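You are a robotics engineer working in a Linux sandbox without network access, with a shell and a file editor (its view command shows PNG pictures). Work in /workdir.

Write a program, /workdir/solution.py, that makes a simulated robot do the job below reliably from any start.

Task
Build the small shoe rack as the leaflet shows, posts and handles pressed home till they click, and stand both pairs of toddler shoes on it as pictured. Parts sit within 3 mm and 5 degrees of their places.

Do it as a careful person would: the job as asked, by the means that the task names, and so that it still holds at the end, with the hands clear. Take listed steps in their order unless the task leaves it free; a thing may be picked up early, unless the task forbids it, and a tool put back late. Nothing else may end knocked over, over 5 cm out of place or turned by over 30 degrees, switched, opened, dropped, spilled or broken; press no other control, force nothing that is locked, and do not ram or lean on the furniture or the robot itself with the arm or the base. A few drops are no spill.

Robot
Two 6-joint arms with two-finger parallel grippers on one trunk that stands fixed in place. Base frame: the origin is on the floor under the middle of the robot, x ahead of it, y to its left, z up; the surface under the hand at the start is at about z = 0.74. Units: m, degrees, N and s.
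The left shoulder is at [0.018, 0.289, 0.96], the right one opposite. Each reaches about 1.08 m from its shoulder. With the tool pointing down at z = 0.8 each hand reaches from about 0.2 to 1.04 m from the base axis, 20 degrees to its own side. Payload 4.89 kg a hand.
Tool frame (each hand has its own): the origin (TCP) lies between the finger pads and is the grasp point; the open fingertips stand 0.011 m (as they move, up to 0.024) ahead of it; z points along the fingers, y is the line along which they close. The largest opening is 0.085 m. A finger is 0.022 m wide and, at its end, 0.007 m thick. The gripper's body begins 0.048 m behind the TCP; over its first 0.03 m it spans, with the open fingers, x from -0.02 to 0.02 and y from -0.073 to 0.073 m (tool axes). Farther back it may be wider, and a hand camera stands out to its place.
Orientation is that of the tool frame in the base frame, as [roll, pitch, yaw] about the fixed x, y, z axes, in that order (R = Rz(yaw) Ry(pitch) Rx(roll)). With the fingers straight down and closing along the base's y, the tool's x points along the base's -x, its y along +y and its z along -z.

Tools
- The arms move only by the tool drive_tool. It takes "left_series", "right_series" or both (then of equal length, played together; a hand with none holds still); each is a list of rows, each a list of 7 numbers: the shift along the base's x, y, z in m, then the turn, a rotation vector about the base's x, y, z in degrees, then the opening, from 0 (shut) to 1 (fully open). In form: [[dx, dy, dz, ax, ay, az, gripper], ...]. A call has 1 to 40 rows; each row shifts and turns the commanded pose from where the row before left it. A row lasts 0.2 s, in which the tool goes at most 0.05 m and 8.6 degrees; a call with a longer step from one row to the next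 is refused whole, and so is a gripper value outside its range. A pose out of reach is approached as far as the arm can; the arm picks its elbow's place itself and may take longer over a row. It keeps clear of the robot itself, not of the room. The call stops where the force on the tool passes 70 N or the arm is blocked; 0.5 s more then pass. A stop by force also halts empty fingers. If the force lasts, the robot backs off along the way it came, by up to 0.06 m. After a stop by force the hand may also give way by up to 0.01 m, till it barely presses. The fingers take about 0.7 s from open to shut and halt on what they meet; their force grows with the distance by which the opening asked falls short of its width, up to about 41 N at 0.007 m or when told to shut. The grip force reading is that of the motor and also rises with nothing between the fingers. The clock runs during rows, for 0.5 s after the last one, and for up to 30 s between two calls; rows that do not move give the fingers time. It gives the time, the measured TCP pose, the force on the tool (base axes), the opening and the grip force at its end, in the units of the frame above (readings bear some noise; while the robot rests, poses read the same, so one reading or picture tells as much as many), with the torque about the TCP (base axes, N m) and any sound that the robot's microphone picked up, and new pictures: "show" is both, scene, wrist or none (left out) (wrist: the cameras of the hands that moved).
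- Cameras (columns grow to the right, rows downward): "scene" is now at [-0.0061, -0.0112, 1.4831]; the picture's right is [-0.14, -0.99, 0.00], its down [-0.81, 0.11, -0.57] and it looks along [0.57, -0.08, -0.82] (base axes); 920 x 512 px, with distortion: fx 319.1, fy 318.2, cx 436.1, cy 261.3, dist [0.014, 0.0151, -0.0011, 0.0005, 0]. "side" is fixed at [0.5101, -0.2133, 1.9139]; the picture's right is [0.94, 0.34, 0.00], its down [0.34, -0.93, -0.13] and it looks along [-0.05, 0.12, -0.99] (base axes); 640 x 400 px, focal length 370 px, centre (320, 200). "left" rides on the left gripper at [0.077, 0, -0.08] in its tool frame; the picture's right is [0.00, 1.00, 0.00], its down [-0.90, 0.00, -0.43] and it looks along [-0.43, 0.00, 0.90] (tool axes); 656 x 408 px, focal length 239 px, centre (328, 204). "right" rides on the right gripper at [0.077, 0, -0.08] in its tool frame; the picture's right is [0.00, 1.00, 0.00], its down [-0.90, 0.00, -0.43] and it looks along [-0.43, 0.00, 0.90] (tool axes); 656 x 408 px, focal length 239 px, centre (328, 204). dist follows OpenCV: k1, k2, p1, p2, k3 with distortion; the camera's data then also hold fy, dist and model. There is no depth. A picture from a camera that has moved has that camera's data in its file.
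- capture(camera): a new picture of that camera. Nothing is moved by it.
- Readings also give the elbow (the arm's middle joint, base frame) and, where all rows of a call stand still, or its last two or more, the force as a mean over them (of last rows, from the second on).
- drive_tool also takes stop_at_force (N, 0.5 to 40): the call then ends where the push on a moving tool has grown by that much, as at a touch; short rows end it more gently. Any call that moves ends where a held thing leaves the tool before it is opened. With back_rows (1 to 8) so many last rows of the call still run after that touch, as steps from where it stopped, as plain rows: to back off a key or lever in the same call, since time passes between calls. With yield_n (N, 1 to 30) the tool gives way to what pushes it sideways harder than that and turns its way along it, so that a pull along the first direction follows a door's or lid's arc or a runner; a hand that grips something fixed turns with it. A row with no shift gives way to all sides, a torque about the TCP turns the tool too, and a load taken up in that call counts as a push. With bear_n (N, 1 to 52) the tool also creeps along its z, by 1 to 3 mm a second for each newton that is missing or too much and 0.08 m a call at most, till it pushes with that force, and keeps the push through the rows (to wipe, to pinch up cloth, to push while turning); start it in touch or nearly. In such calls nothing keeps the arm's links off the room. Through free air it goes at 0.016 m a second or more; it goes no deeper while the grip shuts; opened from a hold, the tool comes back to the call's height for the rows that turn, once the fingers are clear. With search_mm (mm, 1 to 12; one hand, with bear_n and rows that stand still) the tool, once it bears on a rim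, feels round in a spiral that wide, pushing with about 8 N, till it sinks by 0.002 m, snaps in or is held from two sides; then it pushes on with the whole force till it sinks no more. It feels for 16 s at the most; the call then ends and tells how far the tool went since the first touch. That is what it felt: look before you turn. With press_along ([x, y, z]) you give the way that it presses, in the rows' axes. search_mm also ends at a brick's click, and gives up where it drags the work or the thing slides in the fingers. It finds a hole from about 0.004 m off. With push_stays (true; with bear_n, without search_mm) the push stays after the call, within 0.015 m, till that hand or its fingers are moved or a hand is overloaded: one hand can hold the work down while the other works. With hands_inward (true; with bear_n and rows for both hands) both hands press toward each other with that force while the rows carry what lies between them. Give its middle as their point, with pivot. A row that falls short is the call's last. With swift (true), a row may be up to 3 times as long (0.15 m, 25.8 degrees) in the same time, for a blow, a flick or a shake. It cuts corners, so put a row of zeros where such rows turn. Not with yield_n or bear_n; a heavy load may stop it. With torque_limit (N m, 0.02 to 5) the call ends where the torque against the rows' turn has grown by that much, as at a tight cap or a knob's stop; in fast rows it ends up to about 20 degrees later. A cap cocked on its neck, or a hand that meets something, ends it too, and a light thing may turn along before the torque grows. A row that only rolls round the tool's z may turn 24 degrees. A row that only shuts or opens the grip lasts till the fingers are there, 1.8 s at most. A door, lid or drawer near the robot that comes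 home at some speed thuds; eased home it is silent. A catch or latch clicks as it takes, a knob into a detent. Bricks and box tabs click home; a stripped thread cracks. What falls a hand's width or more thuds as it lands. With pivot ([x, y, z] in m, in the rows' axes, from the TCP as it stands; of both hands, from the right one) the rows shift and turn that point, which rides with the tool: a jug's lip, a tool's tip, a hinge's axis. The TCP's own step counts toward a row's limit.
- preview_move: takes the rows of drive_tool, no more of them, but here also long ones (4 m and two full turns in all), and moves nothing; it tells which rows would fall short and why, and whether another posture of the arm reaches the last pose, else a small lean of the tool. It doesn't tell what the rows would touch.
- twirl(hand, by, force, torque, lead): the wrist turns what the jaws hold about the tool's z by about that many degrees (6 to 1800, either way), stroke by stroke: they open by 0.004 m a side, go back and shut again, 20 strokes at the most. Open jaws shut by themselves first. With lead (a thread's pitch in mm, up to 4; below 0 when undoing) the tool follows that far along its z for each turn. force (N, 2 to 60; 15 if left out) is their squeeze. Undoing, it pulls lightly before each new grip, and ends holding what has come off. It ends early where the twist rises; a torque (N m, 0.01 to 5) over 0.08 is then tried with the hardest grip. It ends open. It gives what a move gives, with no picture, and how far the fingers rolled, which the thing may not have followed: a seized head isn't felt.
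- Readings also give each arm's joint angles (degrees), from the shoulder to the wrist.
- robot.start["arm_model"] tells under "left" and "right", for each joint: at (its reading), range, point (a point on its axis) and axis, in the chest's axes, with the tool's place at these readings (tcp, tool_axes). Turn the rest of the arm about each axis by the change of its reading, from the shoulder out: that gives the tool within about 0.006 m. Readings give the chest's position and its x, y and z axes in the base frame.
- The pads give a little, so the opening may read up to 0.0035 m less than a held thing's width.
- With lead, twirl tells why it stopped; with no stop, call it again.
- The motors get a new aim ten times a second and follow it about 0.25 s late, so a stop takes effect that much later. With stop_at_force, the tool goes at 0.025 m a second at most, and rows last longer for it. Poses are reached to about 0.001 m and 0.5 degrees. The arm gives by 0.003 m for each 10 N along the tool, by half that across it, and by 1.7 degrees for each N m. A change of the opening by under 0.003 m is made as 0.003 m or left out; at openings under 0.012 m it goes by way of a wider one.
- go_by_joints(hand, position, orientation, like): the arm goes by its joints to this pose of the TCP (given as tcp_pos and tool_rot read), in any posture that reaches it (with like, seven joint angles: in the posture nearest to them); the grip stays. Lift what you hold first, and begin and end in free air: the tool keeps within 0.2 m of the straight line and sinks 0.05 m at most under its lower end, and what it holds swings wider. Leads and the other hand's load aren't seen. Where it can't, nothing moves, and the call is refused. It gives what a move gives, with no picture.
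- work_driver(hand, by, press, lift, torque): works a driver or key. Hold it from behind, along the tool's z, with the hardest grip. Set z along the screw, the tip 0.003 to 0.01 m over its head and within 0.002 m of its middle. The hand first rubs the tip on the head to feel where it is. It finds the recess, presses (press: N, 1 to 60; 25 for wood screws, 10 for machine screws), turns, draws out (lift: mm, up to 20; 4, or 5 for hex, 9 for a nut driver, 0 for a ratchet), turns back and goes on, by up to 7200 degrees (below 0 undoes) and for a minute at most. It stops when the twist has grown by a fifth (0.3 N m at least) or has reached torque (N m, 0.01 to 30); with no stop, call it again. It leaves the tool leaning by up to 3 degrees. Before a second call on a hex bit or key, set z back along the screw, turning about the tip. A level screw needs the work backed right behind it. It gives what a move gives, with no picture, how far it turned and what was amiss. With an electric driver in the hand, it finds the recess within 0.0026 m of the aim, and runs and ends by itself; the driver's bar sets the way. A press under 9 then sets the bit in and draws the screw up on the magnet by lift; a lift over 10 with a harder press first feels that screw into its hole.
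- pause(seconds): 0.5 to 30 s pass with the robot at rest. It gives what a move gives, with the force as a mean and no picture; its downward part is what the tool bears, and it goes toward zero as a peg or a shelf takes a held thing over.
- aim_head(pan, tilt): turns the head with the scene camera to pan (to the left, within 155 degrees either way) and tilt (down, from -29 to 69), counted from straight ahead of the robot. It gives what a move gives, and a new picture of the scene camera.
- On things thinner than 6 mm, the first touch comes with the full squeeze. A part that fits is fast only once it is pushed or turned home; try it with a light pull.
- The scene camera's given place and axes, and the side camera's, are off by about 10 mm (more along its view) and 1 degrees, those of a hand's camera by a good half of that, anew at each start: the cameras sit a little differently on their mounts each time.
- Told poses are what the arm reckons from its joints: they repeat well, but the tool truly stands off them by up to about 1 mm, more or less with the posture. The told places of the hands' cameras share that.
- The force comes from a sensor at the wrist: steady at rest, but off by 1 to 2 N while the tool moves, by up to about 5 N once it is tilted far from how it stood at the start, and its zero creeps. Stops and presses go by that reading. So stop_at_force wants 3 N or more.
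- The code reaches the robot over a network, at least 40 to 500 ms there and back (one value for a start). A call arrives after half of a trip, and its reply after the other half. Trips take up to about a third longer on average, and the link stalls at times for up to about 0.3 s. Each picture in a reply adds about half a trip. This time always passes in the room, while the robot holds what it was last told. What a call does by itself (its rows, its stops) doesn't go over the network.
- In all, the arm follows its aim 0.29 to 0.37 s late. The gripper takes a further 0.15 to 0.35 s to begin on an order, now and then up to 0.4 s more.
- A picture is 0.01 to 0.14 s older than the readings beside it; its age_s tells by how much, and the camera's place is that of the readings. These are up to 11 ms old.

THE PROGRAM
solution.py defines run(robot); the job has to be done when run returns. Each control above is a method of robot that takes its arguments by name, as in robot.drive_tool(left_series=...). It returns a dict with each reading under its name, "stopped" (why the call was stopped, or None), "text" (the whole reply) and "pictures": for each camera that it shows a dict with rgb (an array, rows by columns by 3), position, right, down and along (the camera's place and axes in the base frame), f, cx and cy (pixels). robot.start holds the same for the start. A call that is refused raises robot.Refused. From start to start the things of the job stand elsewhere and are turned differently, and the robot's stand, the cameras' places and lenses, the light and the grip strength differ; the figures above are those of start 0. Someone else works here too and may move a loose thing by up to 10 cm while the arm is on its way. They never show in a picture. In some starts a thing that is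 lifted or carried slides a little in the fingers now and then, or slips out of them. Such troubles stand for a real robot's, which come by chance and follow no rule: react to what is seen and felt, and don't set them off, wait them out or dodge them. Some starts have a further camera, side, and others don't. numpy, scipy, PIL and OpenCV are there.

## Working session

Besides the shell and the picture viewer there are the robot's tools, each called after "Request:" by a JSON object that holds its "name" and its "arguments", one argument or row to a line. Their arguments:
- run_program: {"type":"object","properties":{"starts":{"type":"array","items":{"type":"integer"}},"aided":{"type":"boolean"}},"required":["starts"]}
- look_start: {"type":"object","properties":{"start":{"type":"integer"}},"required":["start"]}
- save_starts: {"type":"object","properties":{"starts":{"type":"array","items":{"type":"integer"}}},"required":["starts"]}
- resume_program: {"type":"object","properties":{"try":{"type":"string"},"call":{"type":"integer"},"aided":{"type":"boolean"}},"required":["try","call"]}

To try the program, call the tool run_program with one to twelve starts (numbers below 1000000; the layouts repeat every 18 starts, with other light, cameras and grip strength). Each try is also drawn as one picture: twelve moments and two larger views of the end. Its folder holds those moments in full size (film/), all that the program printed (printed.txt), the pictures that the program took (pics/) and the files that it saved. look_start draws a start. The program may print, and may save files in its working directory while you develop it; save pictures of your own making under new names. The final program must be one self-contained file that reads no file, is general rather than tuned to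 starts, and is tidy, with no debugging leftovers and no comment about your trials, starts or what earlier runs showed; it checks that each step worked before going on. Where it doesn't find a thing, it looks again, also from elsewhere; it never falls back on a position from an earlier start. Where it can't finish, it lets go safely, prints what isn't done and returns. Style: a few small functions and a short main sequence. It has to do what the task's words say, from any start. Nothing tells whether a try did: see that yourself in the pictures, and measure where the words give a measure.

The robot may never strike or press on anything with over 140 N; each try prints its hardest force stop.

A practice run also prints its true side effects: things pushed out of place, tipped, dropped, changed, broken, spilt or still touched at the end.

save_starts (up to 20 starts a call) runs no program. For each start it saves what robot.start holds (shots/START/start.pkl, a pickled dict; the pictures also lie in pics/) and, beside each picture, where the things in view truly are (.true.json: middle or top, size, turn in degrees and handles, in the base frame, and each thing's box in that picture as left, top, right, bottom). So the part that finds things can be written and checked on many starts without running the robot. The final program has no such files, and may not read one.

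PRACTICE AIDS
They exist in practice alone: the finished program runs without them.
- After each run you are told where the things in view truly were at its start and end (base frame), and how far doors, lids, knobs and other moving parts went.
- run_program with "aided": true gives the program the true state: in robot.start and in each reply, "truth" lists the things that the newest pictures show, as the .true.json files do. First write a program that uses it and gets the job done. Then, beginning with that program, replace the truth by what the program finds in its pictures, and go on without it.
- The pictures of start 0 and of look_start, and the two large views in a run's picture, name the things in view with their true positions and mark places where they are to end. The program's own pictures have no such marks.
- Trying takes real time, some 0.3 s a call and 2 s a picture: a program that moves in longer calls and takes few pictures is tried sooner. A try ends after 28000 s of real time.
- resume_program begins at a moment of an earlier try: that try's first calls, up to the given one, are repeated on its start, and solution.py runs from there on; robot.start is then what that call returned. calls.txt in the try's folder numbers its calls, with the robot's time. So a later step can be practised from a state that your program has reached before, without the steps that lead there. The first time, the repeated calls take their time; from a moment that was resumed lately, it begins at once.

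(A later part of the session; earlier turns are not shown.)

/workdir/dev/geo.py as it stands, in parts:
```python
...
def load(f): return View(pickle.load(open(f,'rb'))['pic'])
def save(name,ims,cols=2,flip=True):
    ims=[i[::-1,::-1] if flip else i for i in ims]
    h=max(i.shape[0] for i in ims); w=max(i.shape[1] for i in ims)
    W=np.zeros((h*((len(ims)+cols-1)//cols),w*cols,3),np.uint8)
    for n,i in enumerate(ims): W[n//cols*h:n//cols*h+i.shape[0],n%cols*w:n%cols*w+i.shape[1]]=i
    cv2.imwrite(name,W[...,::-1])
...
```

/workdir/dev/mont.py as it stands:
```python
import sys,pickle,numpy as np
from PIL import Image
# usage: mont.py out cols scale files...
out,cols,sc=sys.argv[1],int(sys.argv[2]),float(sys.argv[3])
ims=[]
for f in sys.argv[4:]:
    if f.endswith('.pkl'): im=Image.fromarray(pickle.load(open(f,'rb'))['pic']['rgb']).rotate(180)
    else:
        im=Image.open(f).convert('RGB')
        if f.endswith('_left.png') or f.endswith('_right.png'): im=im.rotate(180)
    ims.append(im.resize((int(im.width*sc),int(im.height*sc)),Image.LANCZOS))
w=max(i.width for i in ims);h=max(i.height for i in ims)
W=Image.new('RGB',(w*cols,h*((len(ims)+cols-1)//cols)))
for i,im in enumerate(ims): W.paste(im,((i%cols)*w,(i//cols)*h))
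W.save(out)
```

Request:
{"name": "run_program", "arguments": {
  "starts": [10,2],
  "aided": true
}}

```text
start 10: the program ran to its end; ended at 79 s after 57 calls; force stops 0; side effects: none; picture: runs/005_start10/film.png
truly, at the start (base frame, m): bottom tier middle [0.638, -0.015, 0.767], turned -90.0 degrees; end rail middle [0.453, 0.1, 0.773], turned -90.0 degrees; end rail middle [0.472, 0.17, 0.773], turned -98.0 degrees; shelf rod middle [0.548, -0.266, 0.763], turned 0.0 degrees; shelf rod middle [0.548, -0.308, 0.763], turned 0.0 degrees; shelf rod middle [0.548, -0.35, 0.763], turned 0.0 degrees; shelf rod middle [0.548, -0.392, 0.763], turned 0.0 degrees; shelf rod middle [0.548, -0.434, 0.763], turned 0.0 degrees; left pink toddler shoe middle [0.638, 0.26, 0.783], turned 4.0 degrees; right pink toddler shoe middle [0.413, 0.421, 0.783], turned -37.0 degrees; left teal toddler shoe middle [0.641, 0.393, 0.783], turned -5.0 degrees; right teal toddler shoe middle [0.463, 0.261, 0.783], turned 7.0 degrees; rack post middle [0.412, 0.021, 0.812], turned -90.0 degrees; rack post middle [0.484, 0.021, 0.812], turned -90.0 degrees; rack post middle [0.412, -0.051, 0.812], turned -90.0 degrees; rack post middle [0.484, -0.051, 0.812], turned -90.0 degrees
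truly, at the end (base frame, m): bottom tier middle [0.638, -0.015, 0.767], turned -90.0 degrees; end rail middle [0.453, 0.1, 0.773], turned -90.0 degrees; end rail middle [0.472, 0.17, 0.773], turned -98.0 degrees; shelf rod middle [0.548, -0.266, 0.763], turned 0.0 degrees; shelf rod middle [0.548, -0.308, 0.763], turned 0.0 degrees; shelf rod middle [0.548, -0.35, 0.763], turned 0.0 degrees; shelf rod middle [0.548, -0.392, 0.763], turned 0.0 degrees; shelf rod middle [0.548, -0.434, 0.763], turned 0.0 degrees; left pink toddler shoe middle [0.638, 0.26, 0.783], turned 4.0 degrees; right pink toddler shoe middle [0.413, 0.421, 0.783], turned -37.0 degrees; left teal toddler shoe middle [0.641, 0.393, 0.783], turned -5.0 degrees; right teal toddler shoe middle [0.463, 0.261, 0.783], turned 7.0 degrees; rack post middle [0.412, 0.021, 0.812], turned -90.0 degrees; rack post middle [0.484, 0.021, 0.812], turned -90.0 degrees; rack post middle [0.412, -0.051, 0.812], turned -90.0 degrees; rack post middle [0.484, -0.051, 0.812], turned -90.0 degrees
leaf [0.7803, -0.1701, 0.8604] [-179.9, 45.7, 179.9] [-4.1, -1.2, 1.8] [0.1, -0.2, 0.15] 0.0851 0.1 76.2 None []
leaf [0.7944, -0.1699, 0.8645] [-179.9, 47.6, 179.8] [-4.1, -1.8, 1.2] [0.17, -0.22, 0.21] 0.0851 0.0 77.6 None []

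start 2: the program ran to its end; ended at 95 s after 60 calls; force stops 0; side effects: none; picture: runs/005_start2/film.png
truly, at the start (base frame, m): bottom tier middle [0.588, -0.065, 0.767], turned -90.0 degrees; end rail middle [0.403, 0.05, 0.773], turned -90.0 degrees; end rail middle [0.403, 0.118, 0.773], turned -90.0 degrees; shelf rod middle [0.498, -0.316, 0.763], turned 0.0 degrees; shelf rod middle [0.498, -0.358, 0.763], turned 0.0 degrees; shelf rod middle [0.498, -0.4, 0.763], turned 0.0 degrees; shelf rod middle [0.498, -0.442, 0.763], turned 0.0 degrees; shelf rod middle [0.498, -0.484, 0.763], turned 0.0 degrees; left pink toddler shoe middle [0.588, 0.21, 0.783], turned 4.0 degrees; right pink toddler shoe middle [0.424, 0.341, 0.783], turned -80.0 degrees; left teal toddler shoe middle [0.624, 0.406, 0.78], turned -100.0 degrees; right teal toddler shoe middle [0.405, 0.219, 0.783], turned 7.0 degrees; rack post middle [0.362, -0.029, 0.812], turned -90.0 degrees; rack post middle [0.434, -0.029, 0.812], turned -90.0 degrees; rack post middle [0.362, -0.101, 0.812], turned -90.0 degrees; rack post middle [0.434, -0.101, 0.812], turned -90.0 degrees
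truly, at the end (base frame, m): bottom tier middle [0.588, -0.065, 0.767], turned -90.0 degrees; end rail middle [0.403, 0.05, 0.773], turned -90.0 degrees; end rail middle [0.403, 0.118, 0.773], turned -90.0 degrees; shelf rod middle [0.498, -0.316, 0.763], turned 0.0 degrees; shelf rod middle [0.498, -0.358, 0.763], turned 0.0 degrees; shelf rod middle [0.498, -0.4, 0.763], turned 0.0 degrees; shelf rod middle [0.498, -0.442, 0.763], turned 0.0 degrees; shelf rod middle [0.498, -0.484, 0.763], turned 0.0 degrees; left pink toddler shoe middle [0.588, 0.21, 0.783], turned 4.0 degrees; right pink toddler shoe middle [0.424, 0.341, 0.783], turned -80.0 degrees; left teal toddler shoe middle [0.624, 0.406, 0.78], turned -100.0 degrees; right teal toddler shoe middle [0.405, 0.219, 0.783], turned 7.0 degrees; rack post middle [0.528, 0.1, 0.824], turned -78.0 degrees; rack post middle [0.648, 0.1, 0.824], turned -90.0 degrees; rack post middle [0.528, -0.23, 0.824], turned -97.0 degrees; rack post middle [0.648, -0.23, 0.824], turned -90.0 degrees
: [0.016, 0.016, 0.125], 'yaw': -90.0, 'tilt': 0, 'foot_top_z': [0.762, 0.887]}, {'name': 'rack post', 'centre': [0.362, -0.101, 0.812], 'size': [0.016, 0.016, 0.125], 'yaw': -90.0, 'tilt': 0, 'foot_top_z': [0.75, 0.875]}, {'name': 'rack post', 'centre': [0.648, -0.23, 0.824], 'size': [0.016, 0.016, 0.125], 'yaw': -90.0, 'tilt': 0, 'foot_top_z': [0.762, 0.887]}]
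at post [0.3618, -0.1009, 0.8631] [-179.9, -0.2, -179.9] [-0.2, 0.4, 0.2] [-0.07, -0.05, 0.02] 0.0425 0.1 79.2 None []
grip [0.3619, -0.1009, 0.8631] [-179.9, -0.2, -179.9] [0.1, 0.3, 0.3] [-0.07, 0.0, 0.02] 0.0161 28.0 80.8 None []
lift [0.3625, -0.1014, 1.0002] [-179.9, -0.2, -180.0] [0.3, 0.6, -0.3] [-0.1, 0.04, 0.01] 0.0161 27.9 82.7 None []
above [0.5285, -0.2298, 0.9029] [179.9, 0.0, -179.9] [-0.1, 0.2, 0.0] [-0.05, -0.02, 0.03] 0.0161 27.6 86.7 None []
STOPPED stopped in row 8 (right hand): the force on the tool changed by as much as was asked; the commanded pose now lies on the row's line, as far along as the tool got
touch [0.5285, -0.23, 0.8765] [179.9, 0.0, -179.9] [0.0, 0.3, 1.3] [-0.04, -0.06, 0.01] 0.0161 28.1 89.2 stopped in row 8 (right hand): the force on the tool changed by as much as was asked; the commanded pose now lies on the row's line, as far along as the tool got ["stopped in row 8 (right hand): the force on the tool changed by as much as was asked; the commanded pose now lies on the row's line, as far along as the tool got"]
  bear [0.5288, -0.2295, 0.8673] [-180.0, 0.3, -179.9] [-2.9, -0.8, 17.1] [-0.14, 0.04, -0.01] 0.0161 27.6 91.6 None ['heard: snap']
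open [0.5288, -0.2296, 0.8673] [-180.0, 0.3, 180.0] [-0.2, 0.6, 0.6] [-0.1, -0.01, 0.01] 0.0425 0.0 93.5 None []
up [0.5273, -0.2303, 0.9527] [179.9, -0.2, -180.0] [-0.3, 0.6, -0.7] [-0.07, -0.05, 0.0] 0.0425 0.0 94.9 None []
[{'name': 'bottom tier', 'centre': [0.588, -0.065, 0.767], 'size': [0.358, 0.148, 0.034], 'yaw': -90.0, 'tilt': 0, 'foot_top_z': [0.75, 0.784]}, {'name': 'rack post', 'centre': [0.528, 0.1, 0.824], 'size': [0.016, 0.016, 0.125], 'yaw': -78.0, 'tilt': 0, 'foot_top_z': [0.762, 0.887]}, {'name': 'rack post', 'centre': [0.648, 0.1, 0.824], 'size': [0.016, 0.016, 0.125], 'yaw': -90.0, 'tilt': 0, 'foot_top_z': [0.762, 0.887]}, {'name': 'rack post', 'centre': [0.528, -0.23, 0.824], 'size': [0.016, 0.016, 0.125], 'yaw': -97.0, 'tilt': 0, 'foot_top_z': [0.762, 0.887]}, {'name': 'rack post', 'centre': [0.648, -0.23, 0.824], 'size': [0.016, 0.016, 0.125], 'yaw': -90.0, 'tilt': 0, 'foot_top_z': [0.762, 0.887]}]
```

```bash
cd /workdir; ls -la --time-style=full-iso runs/*start10 runs/*_start2 | grep -E "solution|film.png|printed"; cut -c1-330 runs/*_start2/printed.txt
```

```text
-rw-r--r-- 1 agent agent 1458849 1970-01-01 00:00:00.000000000 +0000 film.png
-rw-r--r-- 1 agent agent     228 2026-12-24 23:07:40.175246887 +0000 printed.txt
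-rw-r--r-- 1 agent agent    4764 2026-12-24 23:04:40.990403917 +0000 solution.py
-rw-r--r-- 1 agent agent 1604114 1970-01-01 00:00:00.000000000 +0000 film.png
-rw-r--r-- 1 agent agent    9664 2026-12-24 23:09:46.657990741 +0000 printed.txt
-rw-r--r-- 1 agent agent    4764 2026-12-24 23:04:41.081048932 +0000 solution.py
at post [0.4349, -0.0292, 0.8631] [179.7, 0.2, -180.0] [0.1, 0.4, 0.7] [-0.07, 0.02, 0.04] 0.0418 0.0 8.9 None []
grip [0.4349, -0.0293, 0.8632] [179.7, 0.2, -180.0] [0.2, 0.3, 0.7] [-0.08, 0.02, 0.04] 0.0161 27.9 11.0 None []
lift [0.4337, -0.0294, 1.0001] [179.9, -0.1, 180.0] [-0.2, 0.5, -0.3] [-0.07, -0.01, 0.0] 0.0161 28.0 12.9 None []
above [0.648, 0.0999, 0.9028] [-179.9, 0.2, 180.0] [-0.2, 0.6, 0.1] [-0.06, -0.04, 0.01] 0.0161 27.8 17.3 None []
STOPPED stopped in row 8 (right hand): the force on the tool changed by as much as was asked; the commanded pose now lies on the row's line, as far along as the tool got
touch [0.6487, 0.1002, 0.8764] [-179.9, 0.3, 180.0] [0.4, 0.8, 1.5] [-0.09, 0.0, 0.02] 0.0161 28.1 19.8 stopped in row 8 (right hand): the force on the tool changed by as much as was asked; the commanded pose now lies on the row's line, as far along as the tool got ["stopped in row 8 (right hand): the force on the tool changed b
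  push [0.6487, 0.1003, 0.8764] [-179.9, 0.2, 180.0] [0.0, 0.5, 4.9] [-0.13, 0.05, 0.03] 0.0161 27.9 20.8 None []
  push [0.6486, 0.1004, 0.8763] [-179.9, 0.3, 180.0] [0.3, 0.3, 8.6] [-0.22, 0.01, 0.02] 0.0161 28.0 21.9 None []
  push [0.6487, 0.1006, 0.8762] [-179.9, 0.2, 180.0] [0.3, -0.3, 12.0] [-0.18, 0.0, 0.02] 0.0161 27.6 22.9 None []
  push [0.649, 0.1001, 0.8751] [179.9, 0.1, -180.0] [-0.8, 0.5, 13.6] [-0.09, 0.07, 0.02] 0.0161 27.2 23.9 None ['heard: snap']
  push [0.649, 0.1003, 0.8751] [-180.0, 0.1, -180.0] [-0.5, -1.4, 17.6] [-0.14, 0.05, 0.01] 0.0161 28.0 25.0 None []
  push [0.6489, 0.1002, 0.875] [179.9, 0.3, 180.0] [-0.4, -0.2, 20.8] [-0.1, 0.06, 0.02] 0.0161 27.6 26.0 None []
open [0.6489, 0.1001, 0.875] [179.9, 0.3, 180.0] [-0.1, 0.5, 0.2] [-0.05, -0.03, 0.02] 0.0425 0.0 27.9 None []
up [0.6469, 0.0996, 0.9486] [-179.7, -0.3, 180.0] [-0.6, -0.1, -0.5] [0.03, -0.07, -0.01] 0.0425 0.0 29.3 None []
[{'name': 'bottom tier', 'centre': [0.588, -0.065, 0.767], 'size': [0.358, 0.148, 0.034], 'yaw': -90.0, 'tilt': 0, 'foot_top_z': [0.75, 0.784]}, {'name': 'rack post', 'centre': [0.362, -0.029, 0.812], 'size': [0.016, 0.016, 0.125], 'yaw': -90.0, 'tilt': 0, 'foot_top_z': [0.75, 0.875]}, {'name': 'rack post', 'centre': [0.648, 0.1
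at post [0.4345, -0.1005, 0.8628] [180.0, -0.1, 180.0] [-0.2, 0.1, 0.7] [-0.01, -0.02, 0.02] 0.0425 0.1 33.4 None []
grip [0.4346, -0.1005, 0.863] [179.9, -0.1, 180.0] [-0.1, 0.3, 0.6] [-0.02, 0.0, 0.01] 0.0161 27.6 35.7 None []
lift [0.4339, -0.1015, 0.9999] [-179.7, 0.1, -180.0] [0.0, -0.1, -1.2] [0.01, -0.01, 0.01] 0.0161 27.4 37.6 None []
above [0.6476, -0.23, 0.9029] [-179.7, 0.2, 180.0] [-0.4, 0.5, -0.5] [-0.08, -0.05, 0.01] 0.0161 27.8 42.0 None []
STOPPED stopped in row 8 (right hand): the force on the tool changed by as much as was asked; the commanded pose now lies on the row's line, as far along as the tool got
touch [0.6488, -0.2293, 0.8761] [-179.7, 0.3, 180.0] [0.3, 0.7, 1.4] [-0.06, -0.06, 0.02] 0.0161 27.9 44.5 stopped in row 8 (right hand): the force on the tool changed by as much as was asked; the commanded pose now lies on the row's line, as far along as the tool got ["stopped in row 8 (right hand): the force on the tool change
  push [0.6486, -0.2297, 0.8761] [-179.9, 0.2, -179.9] [0.2, 0.2, 4.3] [-0.03, -0.09, 0.03] 0.0161 27.7 45.6 None []
  push [0.6484, -0.2295, 0.876] [-179.9, 0.3, -179.9] [0.4, 0.0, 8.6] [-0.06, -0.08, 0.03] 0.0161 27.6 46.6 None []
  push [0.6491, -0.2294, 0.8759] [-179.9, 0.1, -179.9] [-1.7, -0.2, 12.9] [-0.02, 0.02, 0.03] 0.0161 27.8 47.6 None []
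  push [0.6486, -0.2298, 0.8749] [-180.0, 0.2, -179.9] [-1.6, 1.2, 16.1] [0.02, 0.05, 0.0] 0.0161 28.0 48.7 None ['heard: snap']
  push [0.6488, -0.2297, 0.8749] [-179.9, 0.2, -180.0] [-4.0, -0.6, 20.6] [-0.02, 0.13, -0.01] 0.0161 27.4 49.7 None []
  push [0.6487, -0.2296, 0.873] [-179.9, 0.4, -180.0] [-1.2, -0.6, 19.8] [-0.07, 0.02, 0.03] 0.0161 28.0 50.7 None []
open [0.6495, -0.2298, 0.8731] [-179.9, 0.4, -180.0] [0.0, 0.7, 0.3] [-0.08, -0.02, 0.01] 0.0425 0.1 52.8 None []
up [0.6464, -0.2304, 0.9507] [179.9, -0.3, -179.9] [-0.3, 0.5, -0.2] [-0.06, -0.04, 0.02] 0.0425 0.0 54.2 None []
[{'name': 'bottom tier', 'centre': [0.588, -0.065, 0.767], 'size': [0.358, 0.148, 0.034], 'yaw': -90.0, 'tilt': 0, 'foot_top_z': [0.75, 0.784]}, {'name': 'rack post', 'centre': [0.362, -0.029, 0.812], 'size': [0.016, 0.016, 0.125], 'yaw': -90.0, 'tilt': 0, 'foot_top_z': [0.75, 0.875]}, {'name': 'rack post', 'centre': [0.648, 0.1
at post [0.3622, -0.0288, 0.8627] [179.7, -0.1, 180.0] [-0.1, 0.4, 0.1] [-0.08, 0.0, 0.05] 0.0425 0.0 58.5 None []
grip [0.3621, -0.0289, 0.8627] [179.7, -0.1, 180.0] [-0.1, 0.2, 0.2] [-0.07, -0.02, 0.03] 0.0161 27.7 60.2 None []
lift [0.3621, -0.029, 1.0002] [180.0, 0.1, 180.0] [0.3, 0.5, -0.6] [-0.06, 0.04, 0.01] 0.0161 27.7 62.0 None []
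above [0.5273, 0.0993, 0.903] [180.0, 0.1, 180.0] [0.5, 0.7, 0.0] [-0.1, 0.09, 0.03] 0.0155 28.2 66.3 None []
STOPPED stopped in row 8 (right hand): the force on the tool changed by as much as was asked; the commanded pose now lies on the row's line, as far along as the tool got
touch [0.5282, 0.1, 0.8758] [180.0, 0.1, 180.0] [0.5, 0.7, 1.4] [-0.07, 0.04, 0.02] 0.0155 27.2 68.8 stopped in row 8 (right hand): the force on the tool changed by as much as was asked; the commanded pose now lies on the row's line, as far along as the tool got ["stopped in row 8 (right hand): the force on the tool changed by a
  bear [0.5292, 0.1002, 0.8621] [180.0, 0.0, 180.0] [-0.2, -1.7, 15.8] [-0.24, 0.02, 0.03] 0.0155 28.8 71.2 None ['heard: snap']
open [0.5292, 0.1001, 0.8621] [180.0, 0.0, 180.0] [-0.3, 0.7, 0.7] [-0.1, -0.04, 0.03] 0.0425 0.0 73.7 None []
up [0.5267, 0.1005, 0.952] [180.0, 0.0, 180.0] [-0.7, 0.0, -0.5] [-0.02, -0.09, 0.01] 0.0425 0.1 75.3 None []
[{'name': 'bottom tier', 'centre': [0.588, -0.065, 0.767], 'size': [0.358, 0.148, 0.034], 'yaw': -90.0, 'tilt': 0, 'foot_top_z': [0.75, 0.784]}, {'name': 'rack post', 'centre': [0.528, 0.1, 0.824], 'size': [0.016, 0.016, 0.125], 'yaw': -78.0, 'tilt': 0, 'foot_top_z': [0.762, 0.887]}, {'name': 'rack post', 'centre': [0.648, 0.1, 
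at post [0.3618, -0.1009, 0.8631] [-179.9, -0.2, -179.9] [-0.2, 0.4, 0.2] [-0.07, -0.05, 0.02] 0.0425 0.1 79.2 None []
grip [0.3619, -0.1009, 0.8631] [-179.9, -0.2, -179.9] [0.1, 0.3, 0.3] [-0.07, 0.0, 0.02] 0.0161 28.0 80.8 None []
lift [0.3625, -0.1014, 1.0002] [-179.9, -0.2, -180.0] [0.3, 0.6, -0.3] [-0.1, 0.04, 0.01] 0.0161 27.9 82.7 None []
above [0.5285, -0.2298, 0.9029] [179.9, 0.0, -179.9] [-0.1, 0.2, 0.0] [-0.05, -0.02, 0.03] 0.0161 27.6 86.7 None []
STOPPED stopped in row 8 (right hand): the force on the tool changed by as much as was asked; the commanded pose now lies on the row's line, as far along as the tool got
touch [0.5285, -0.23, 0.8765] [179.9, 0.0, -179.9] [0.0, 0.3, 1.3] [-0.04, -0.06, 0.01] 0.0161 28.1 89.2 stopped in row 8 (right hand): the force on the tool changed by as much as was asked; the commanded pose now lies on the row's line, as far along as the tool got ["stopped in row 8 (right hand): the force on the tool changed 
  bear [0.5288, -0.2295, 0.8673] [-180.0, 0.3, -179.9] [-2.9, -0.8, 17.1] [-0.14, 0.04, -0.01] 0.0161 27.6 91.6 None ['heard: snap']
open [0.5288, -0.2296, 0.8673] [-180.0, 0.3, 180.0] [-0.2, 0.6, 0.6] [-0.1, -0.01, 0.01] 0.0425 0.0 93.5 None []
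up [0.5273, -0.2303, 0.9527] [179.9, -0.2, -180.0] [-0.3, 0.6, -0.7] [-0.07, -0.05, 0.0] 0.0425 0.0 94.9 None []
[{'name': 'bottom tier', 'centre': [0.588, -0.065, 0.767], 'size': [0.358, 0.148, 0.034], 'yaw': -90.0, 'tilt': 0, 'foot_top_z': [0.75, 0.784]}, {'name': 'rack post', 'centre': [0.528, 0.1, 0.824], 'size': [0.016, 0.016, 0.125], 'yaw': -78.0, 'tilt': 0, 'foot_top_z': [0.762, 0.887]}, {'name': 'rack post', 'centre': [0.648, 0.1, 
```

```bash
cd /workdir; ls -la --time-style=full-iso runs/005_start2/*.pkl runs/005_start10/{cal,leaf,shoe0_0}*.pkl | cut -c30-; D=runs/005_start10; python3 dev/mont.py v/a.png 2 1.5 $D/leaf[0,1].pkl runs/005_start2/post[0,3].pkl; python3 dev/mont.py v/b.png 3 1 $D/shoe0_[0-8].pkl
```

```text
31 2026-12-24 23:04:50.171832570 +0000 runs/005_start10/cal_l0.pkl
35 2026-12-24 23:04:57.765200567 +0000 runs/005_start10/cal_l1.pkl
35 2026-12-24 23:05:07.410186582 +0000 runs/005_start10/cal_l2.pkl
67 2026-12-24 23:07:37.552571343 +0000 runs/005_start10/leaf0.pkl
65 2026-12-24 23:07:42.449986202 +0000 runs/005_start10/leaf1.pkl
32 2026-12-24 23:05:20.693309081 +0000 runs/005_start10/shoe0_0.pkl
30 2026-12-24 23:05:25.632691716 +0000 runs/005_start2/post0.pkl
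32 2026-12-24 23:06:47.956109409 +0000 runs/005_start2/post1.pkl
27 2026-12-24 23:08:11.173911279 +0000 runs/005_start2/post2.pkl
30 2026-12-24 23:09:15.327730765 +0000 runs/005_start2/post3.pkl
```

View /workdir/v/a.png

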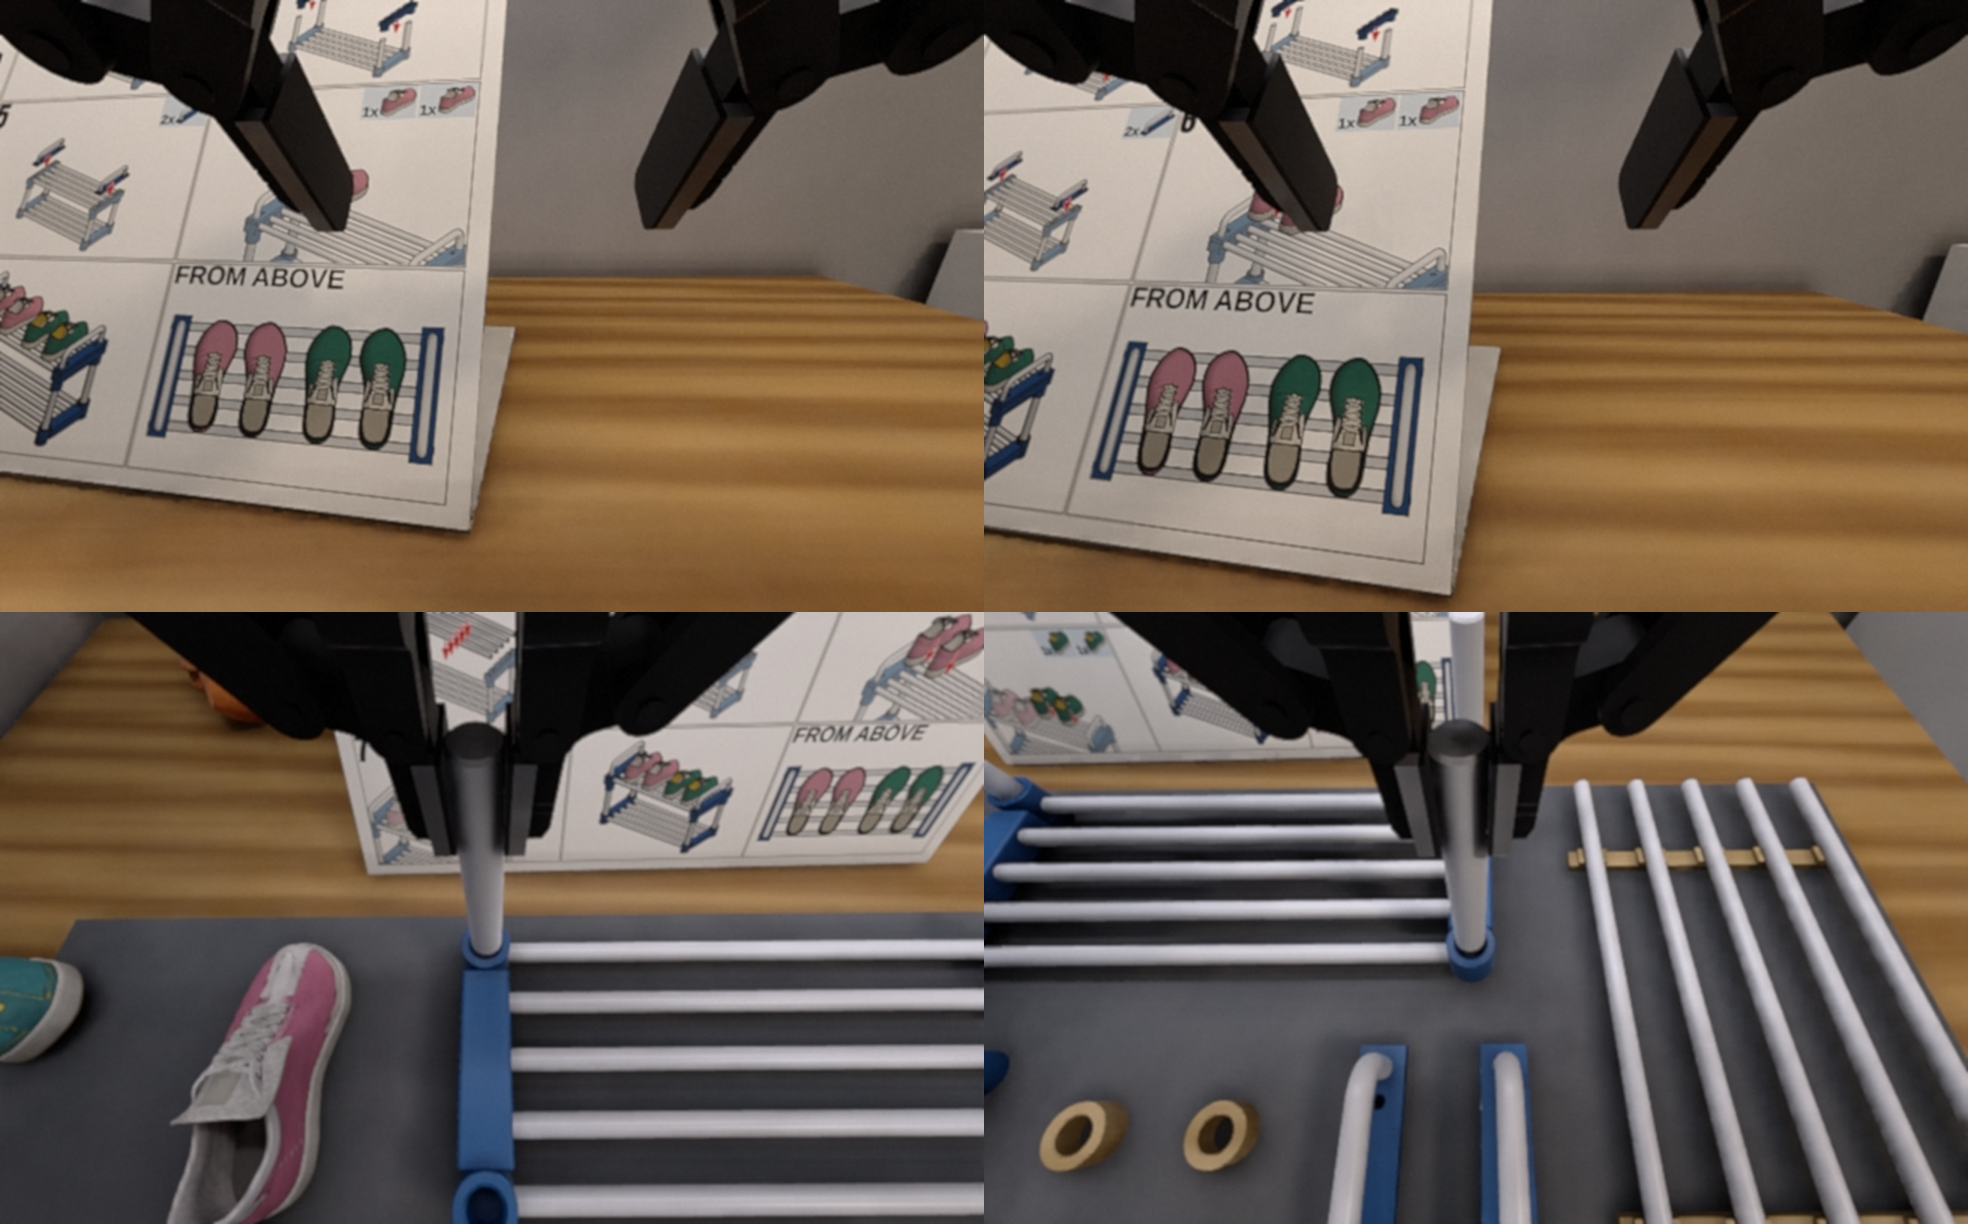

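View /workdir/v/b.png

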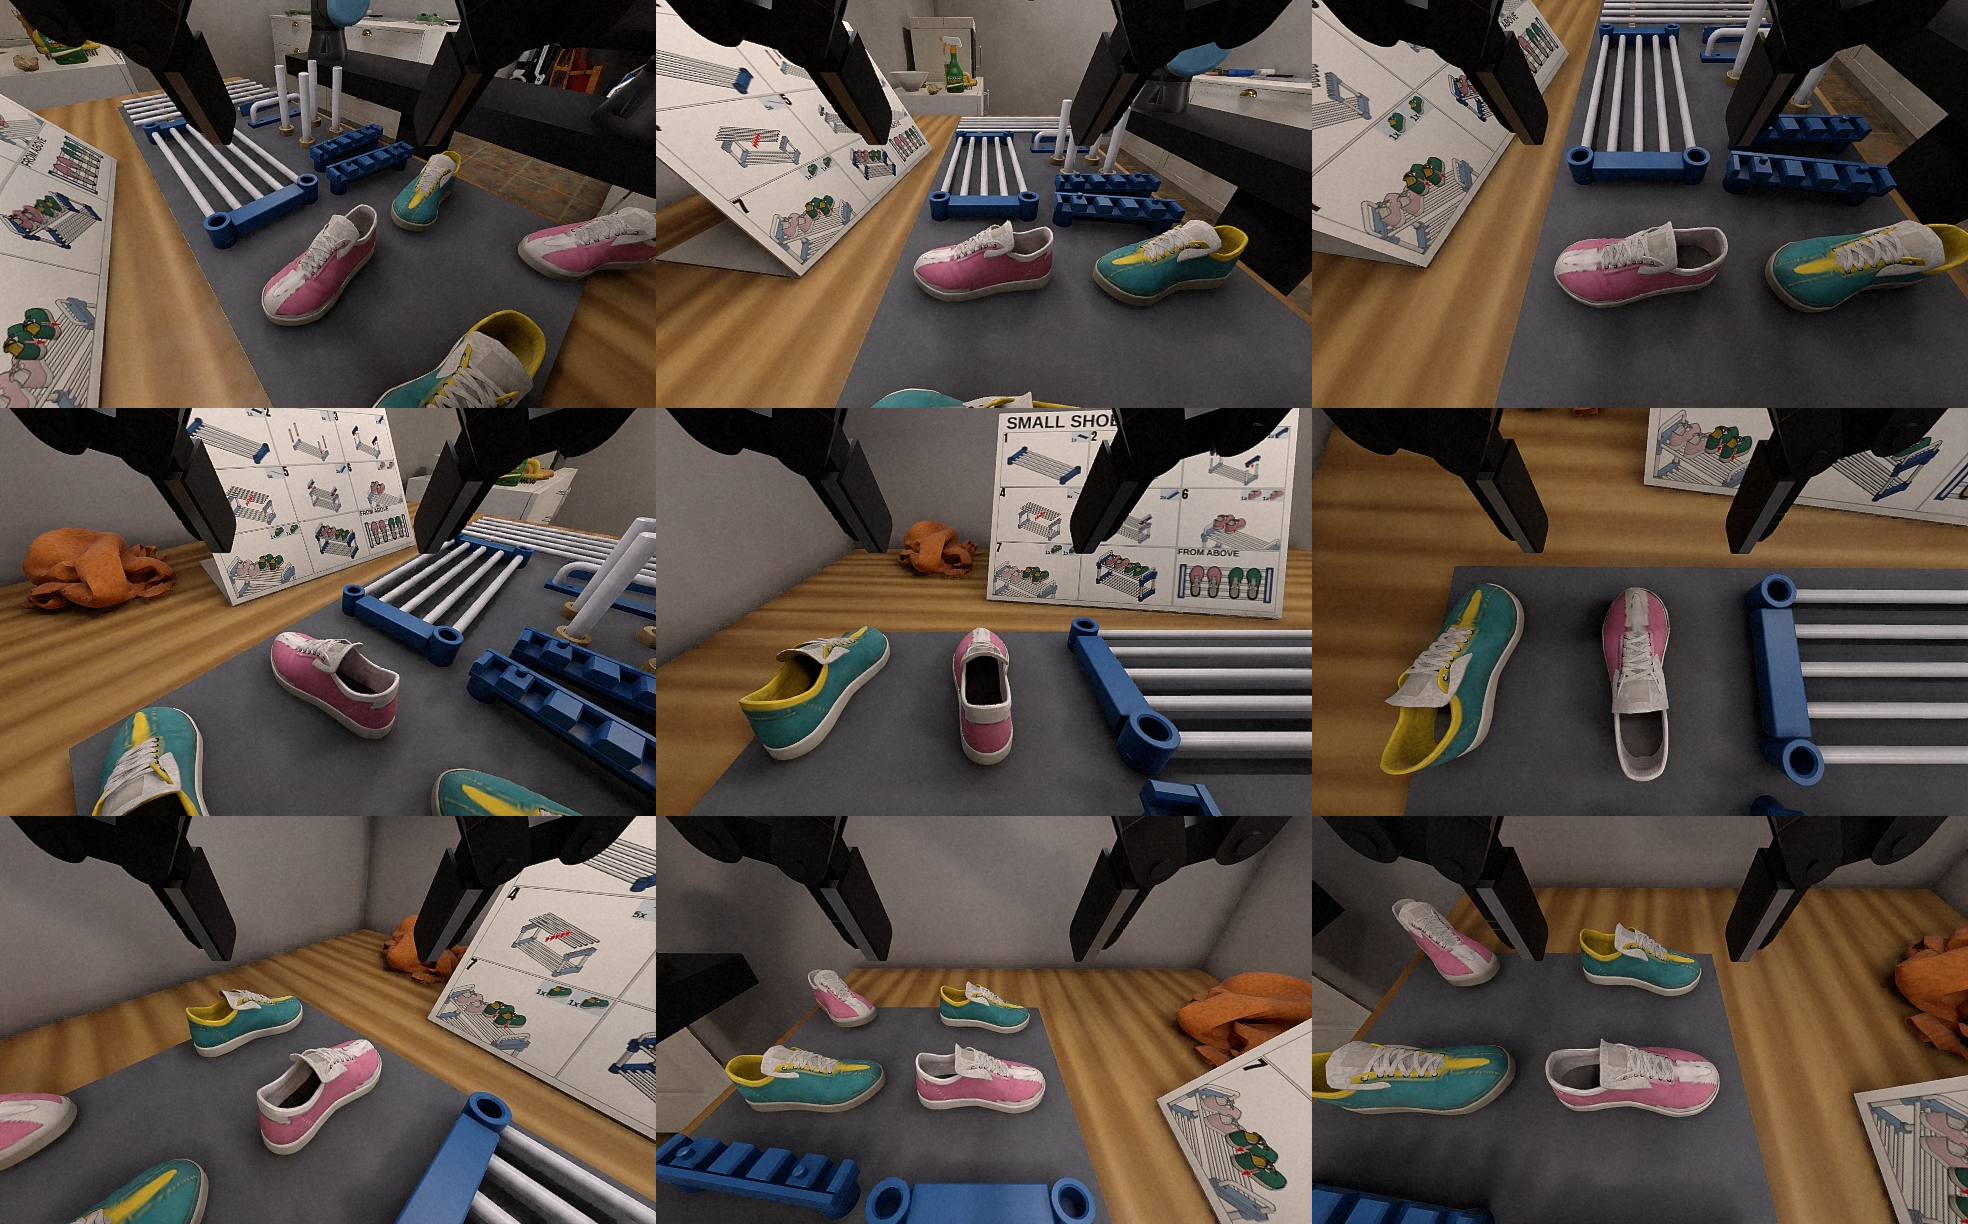

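```bash
cd /workdir; cat > dev/m5.py <<'EOF'
import sys; sys.path.insert(0,'dev')
from geo import *
v=load('runs/005_start10/leaf1.pkl'); im=v.rgb.astype(np.uint8)[::-1,::-1].copy()
src=(np.array([(1127-984,342),(1424-984,359),(1409-984,515),(1091-984,477)])+.5)/1.5-.5
dst=np.array([(-177.5,73.5),(177.5,73.5),(177.5,-73.5),(-177.5,-73.5)])
S=4
def topx(p): return np.c_[p[:,0]*S+800,400-p[:,1]*S]
H=cv2.getPerspectiveTransform(src.astype(np.float32),topx(dst).astype(np.float32))
out=cv2.warpPerspective(im,H,(1600,800),flags=cv2.INTER_CUBIC)
g=out.astype(float)
# plate and shoe extents
col=g[...,1]
def crossings(p,thr):
    s=np.flatnonzero(np.diff((p<thr).astype(int))); return s+.5
paper=np.median(col[20:60])
for y in (60,45,30,-30,-45,-58):
    r=int(400-y*S); print(y,((crossings(col[r-3:r+4].mean(0),paper*.62)-800)/S).round(1))
for x in (-174,-156,-112,-108,-46,-42,42,46,108,112,156,174):
    c=int(800+x*S); print(x,((400-crossings(col[:,c-3:c+4].mean(1),paper*.55))/S).round(1)[[0,-1]])
for x in range(-180,181,20): cv2.line(out,(800+x*S,0),(800+x*S,30),(255,0,0),1)
for y in range(-80,81,20): cv2.line(out,(0,400+y*S),(30,400+y*S),(255,0,0),1)
save('v/a.png',[out],cols=1,flip=False); cv2.imwrite('v/leaf_rect.png',out)
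EOF
python3 dev/m5.py
```

```text
60 [-177.9 -167.9 -158.9 -150.4 -125.9  -84.6  -63.9  -22.6   23.1   64.1   85.1  126.6  150.1  159.6  169.1  177.4]
45 [-177.1 -168.9 -158.9 -151.1 -133.6  -79.9  -69.1  -15.1   15.1   68.9   79.6  134.1  150.4  158.9  169.4  176.6]
30 [-177.4 -168.9 -158.9 -150.6 -137.4  -80.1  -69.6  -12.9   11.9   68.9   79.6  136.4  150.1  158.9  169.4  176.6]
-30 [-178.4 -169.9 -160.1 -151.6 -129.9  -90.4  -61.1  -20.9   19.4   25.9   53.4   59.1   88.9   94.6  120.4  128.4  150.4  158.6  169.4  176.6]
-45 [-178.6 -169.9 -160.4 -152.4 -128.6  -90.6  -60.9  -22.6   20.9   27.4   51.9   58.6   88.9   95.9  119.4  126.9  150.4  158.9  169.4  176.6]
-58 [-179.9 -169.9 -160.6 -151.9 -125.1  -94.9  -57.4  -27.1   24.9   54.6   92.9  122.6  149.9  159.1  169.1  177.4]
-174 [ 74.6 -74.4]
-156 [ 74.4 -74.6]
-112 [ 70.1 -65.9]
-108 [ 71.4 -65.6]
-46 [ 70.6 -65.6]
-42 [ 71.4 -65.6]
42 [ 70.9 -65.6]
46 [ 70.9 -65.4]
108 [ 71.4 -65.6]
112 [ 70.6 -65.6]
156 [ 74.6 -74.1]
174 [ 74.9 -74.4]
```

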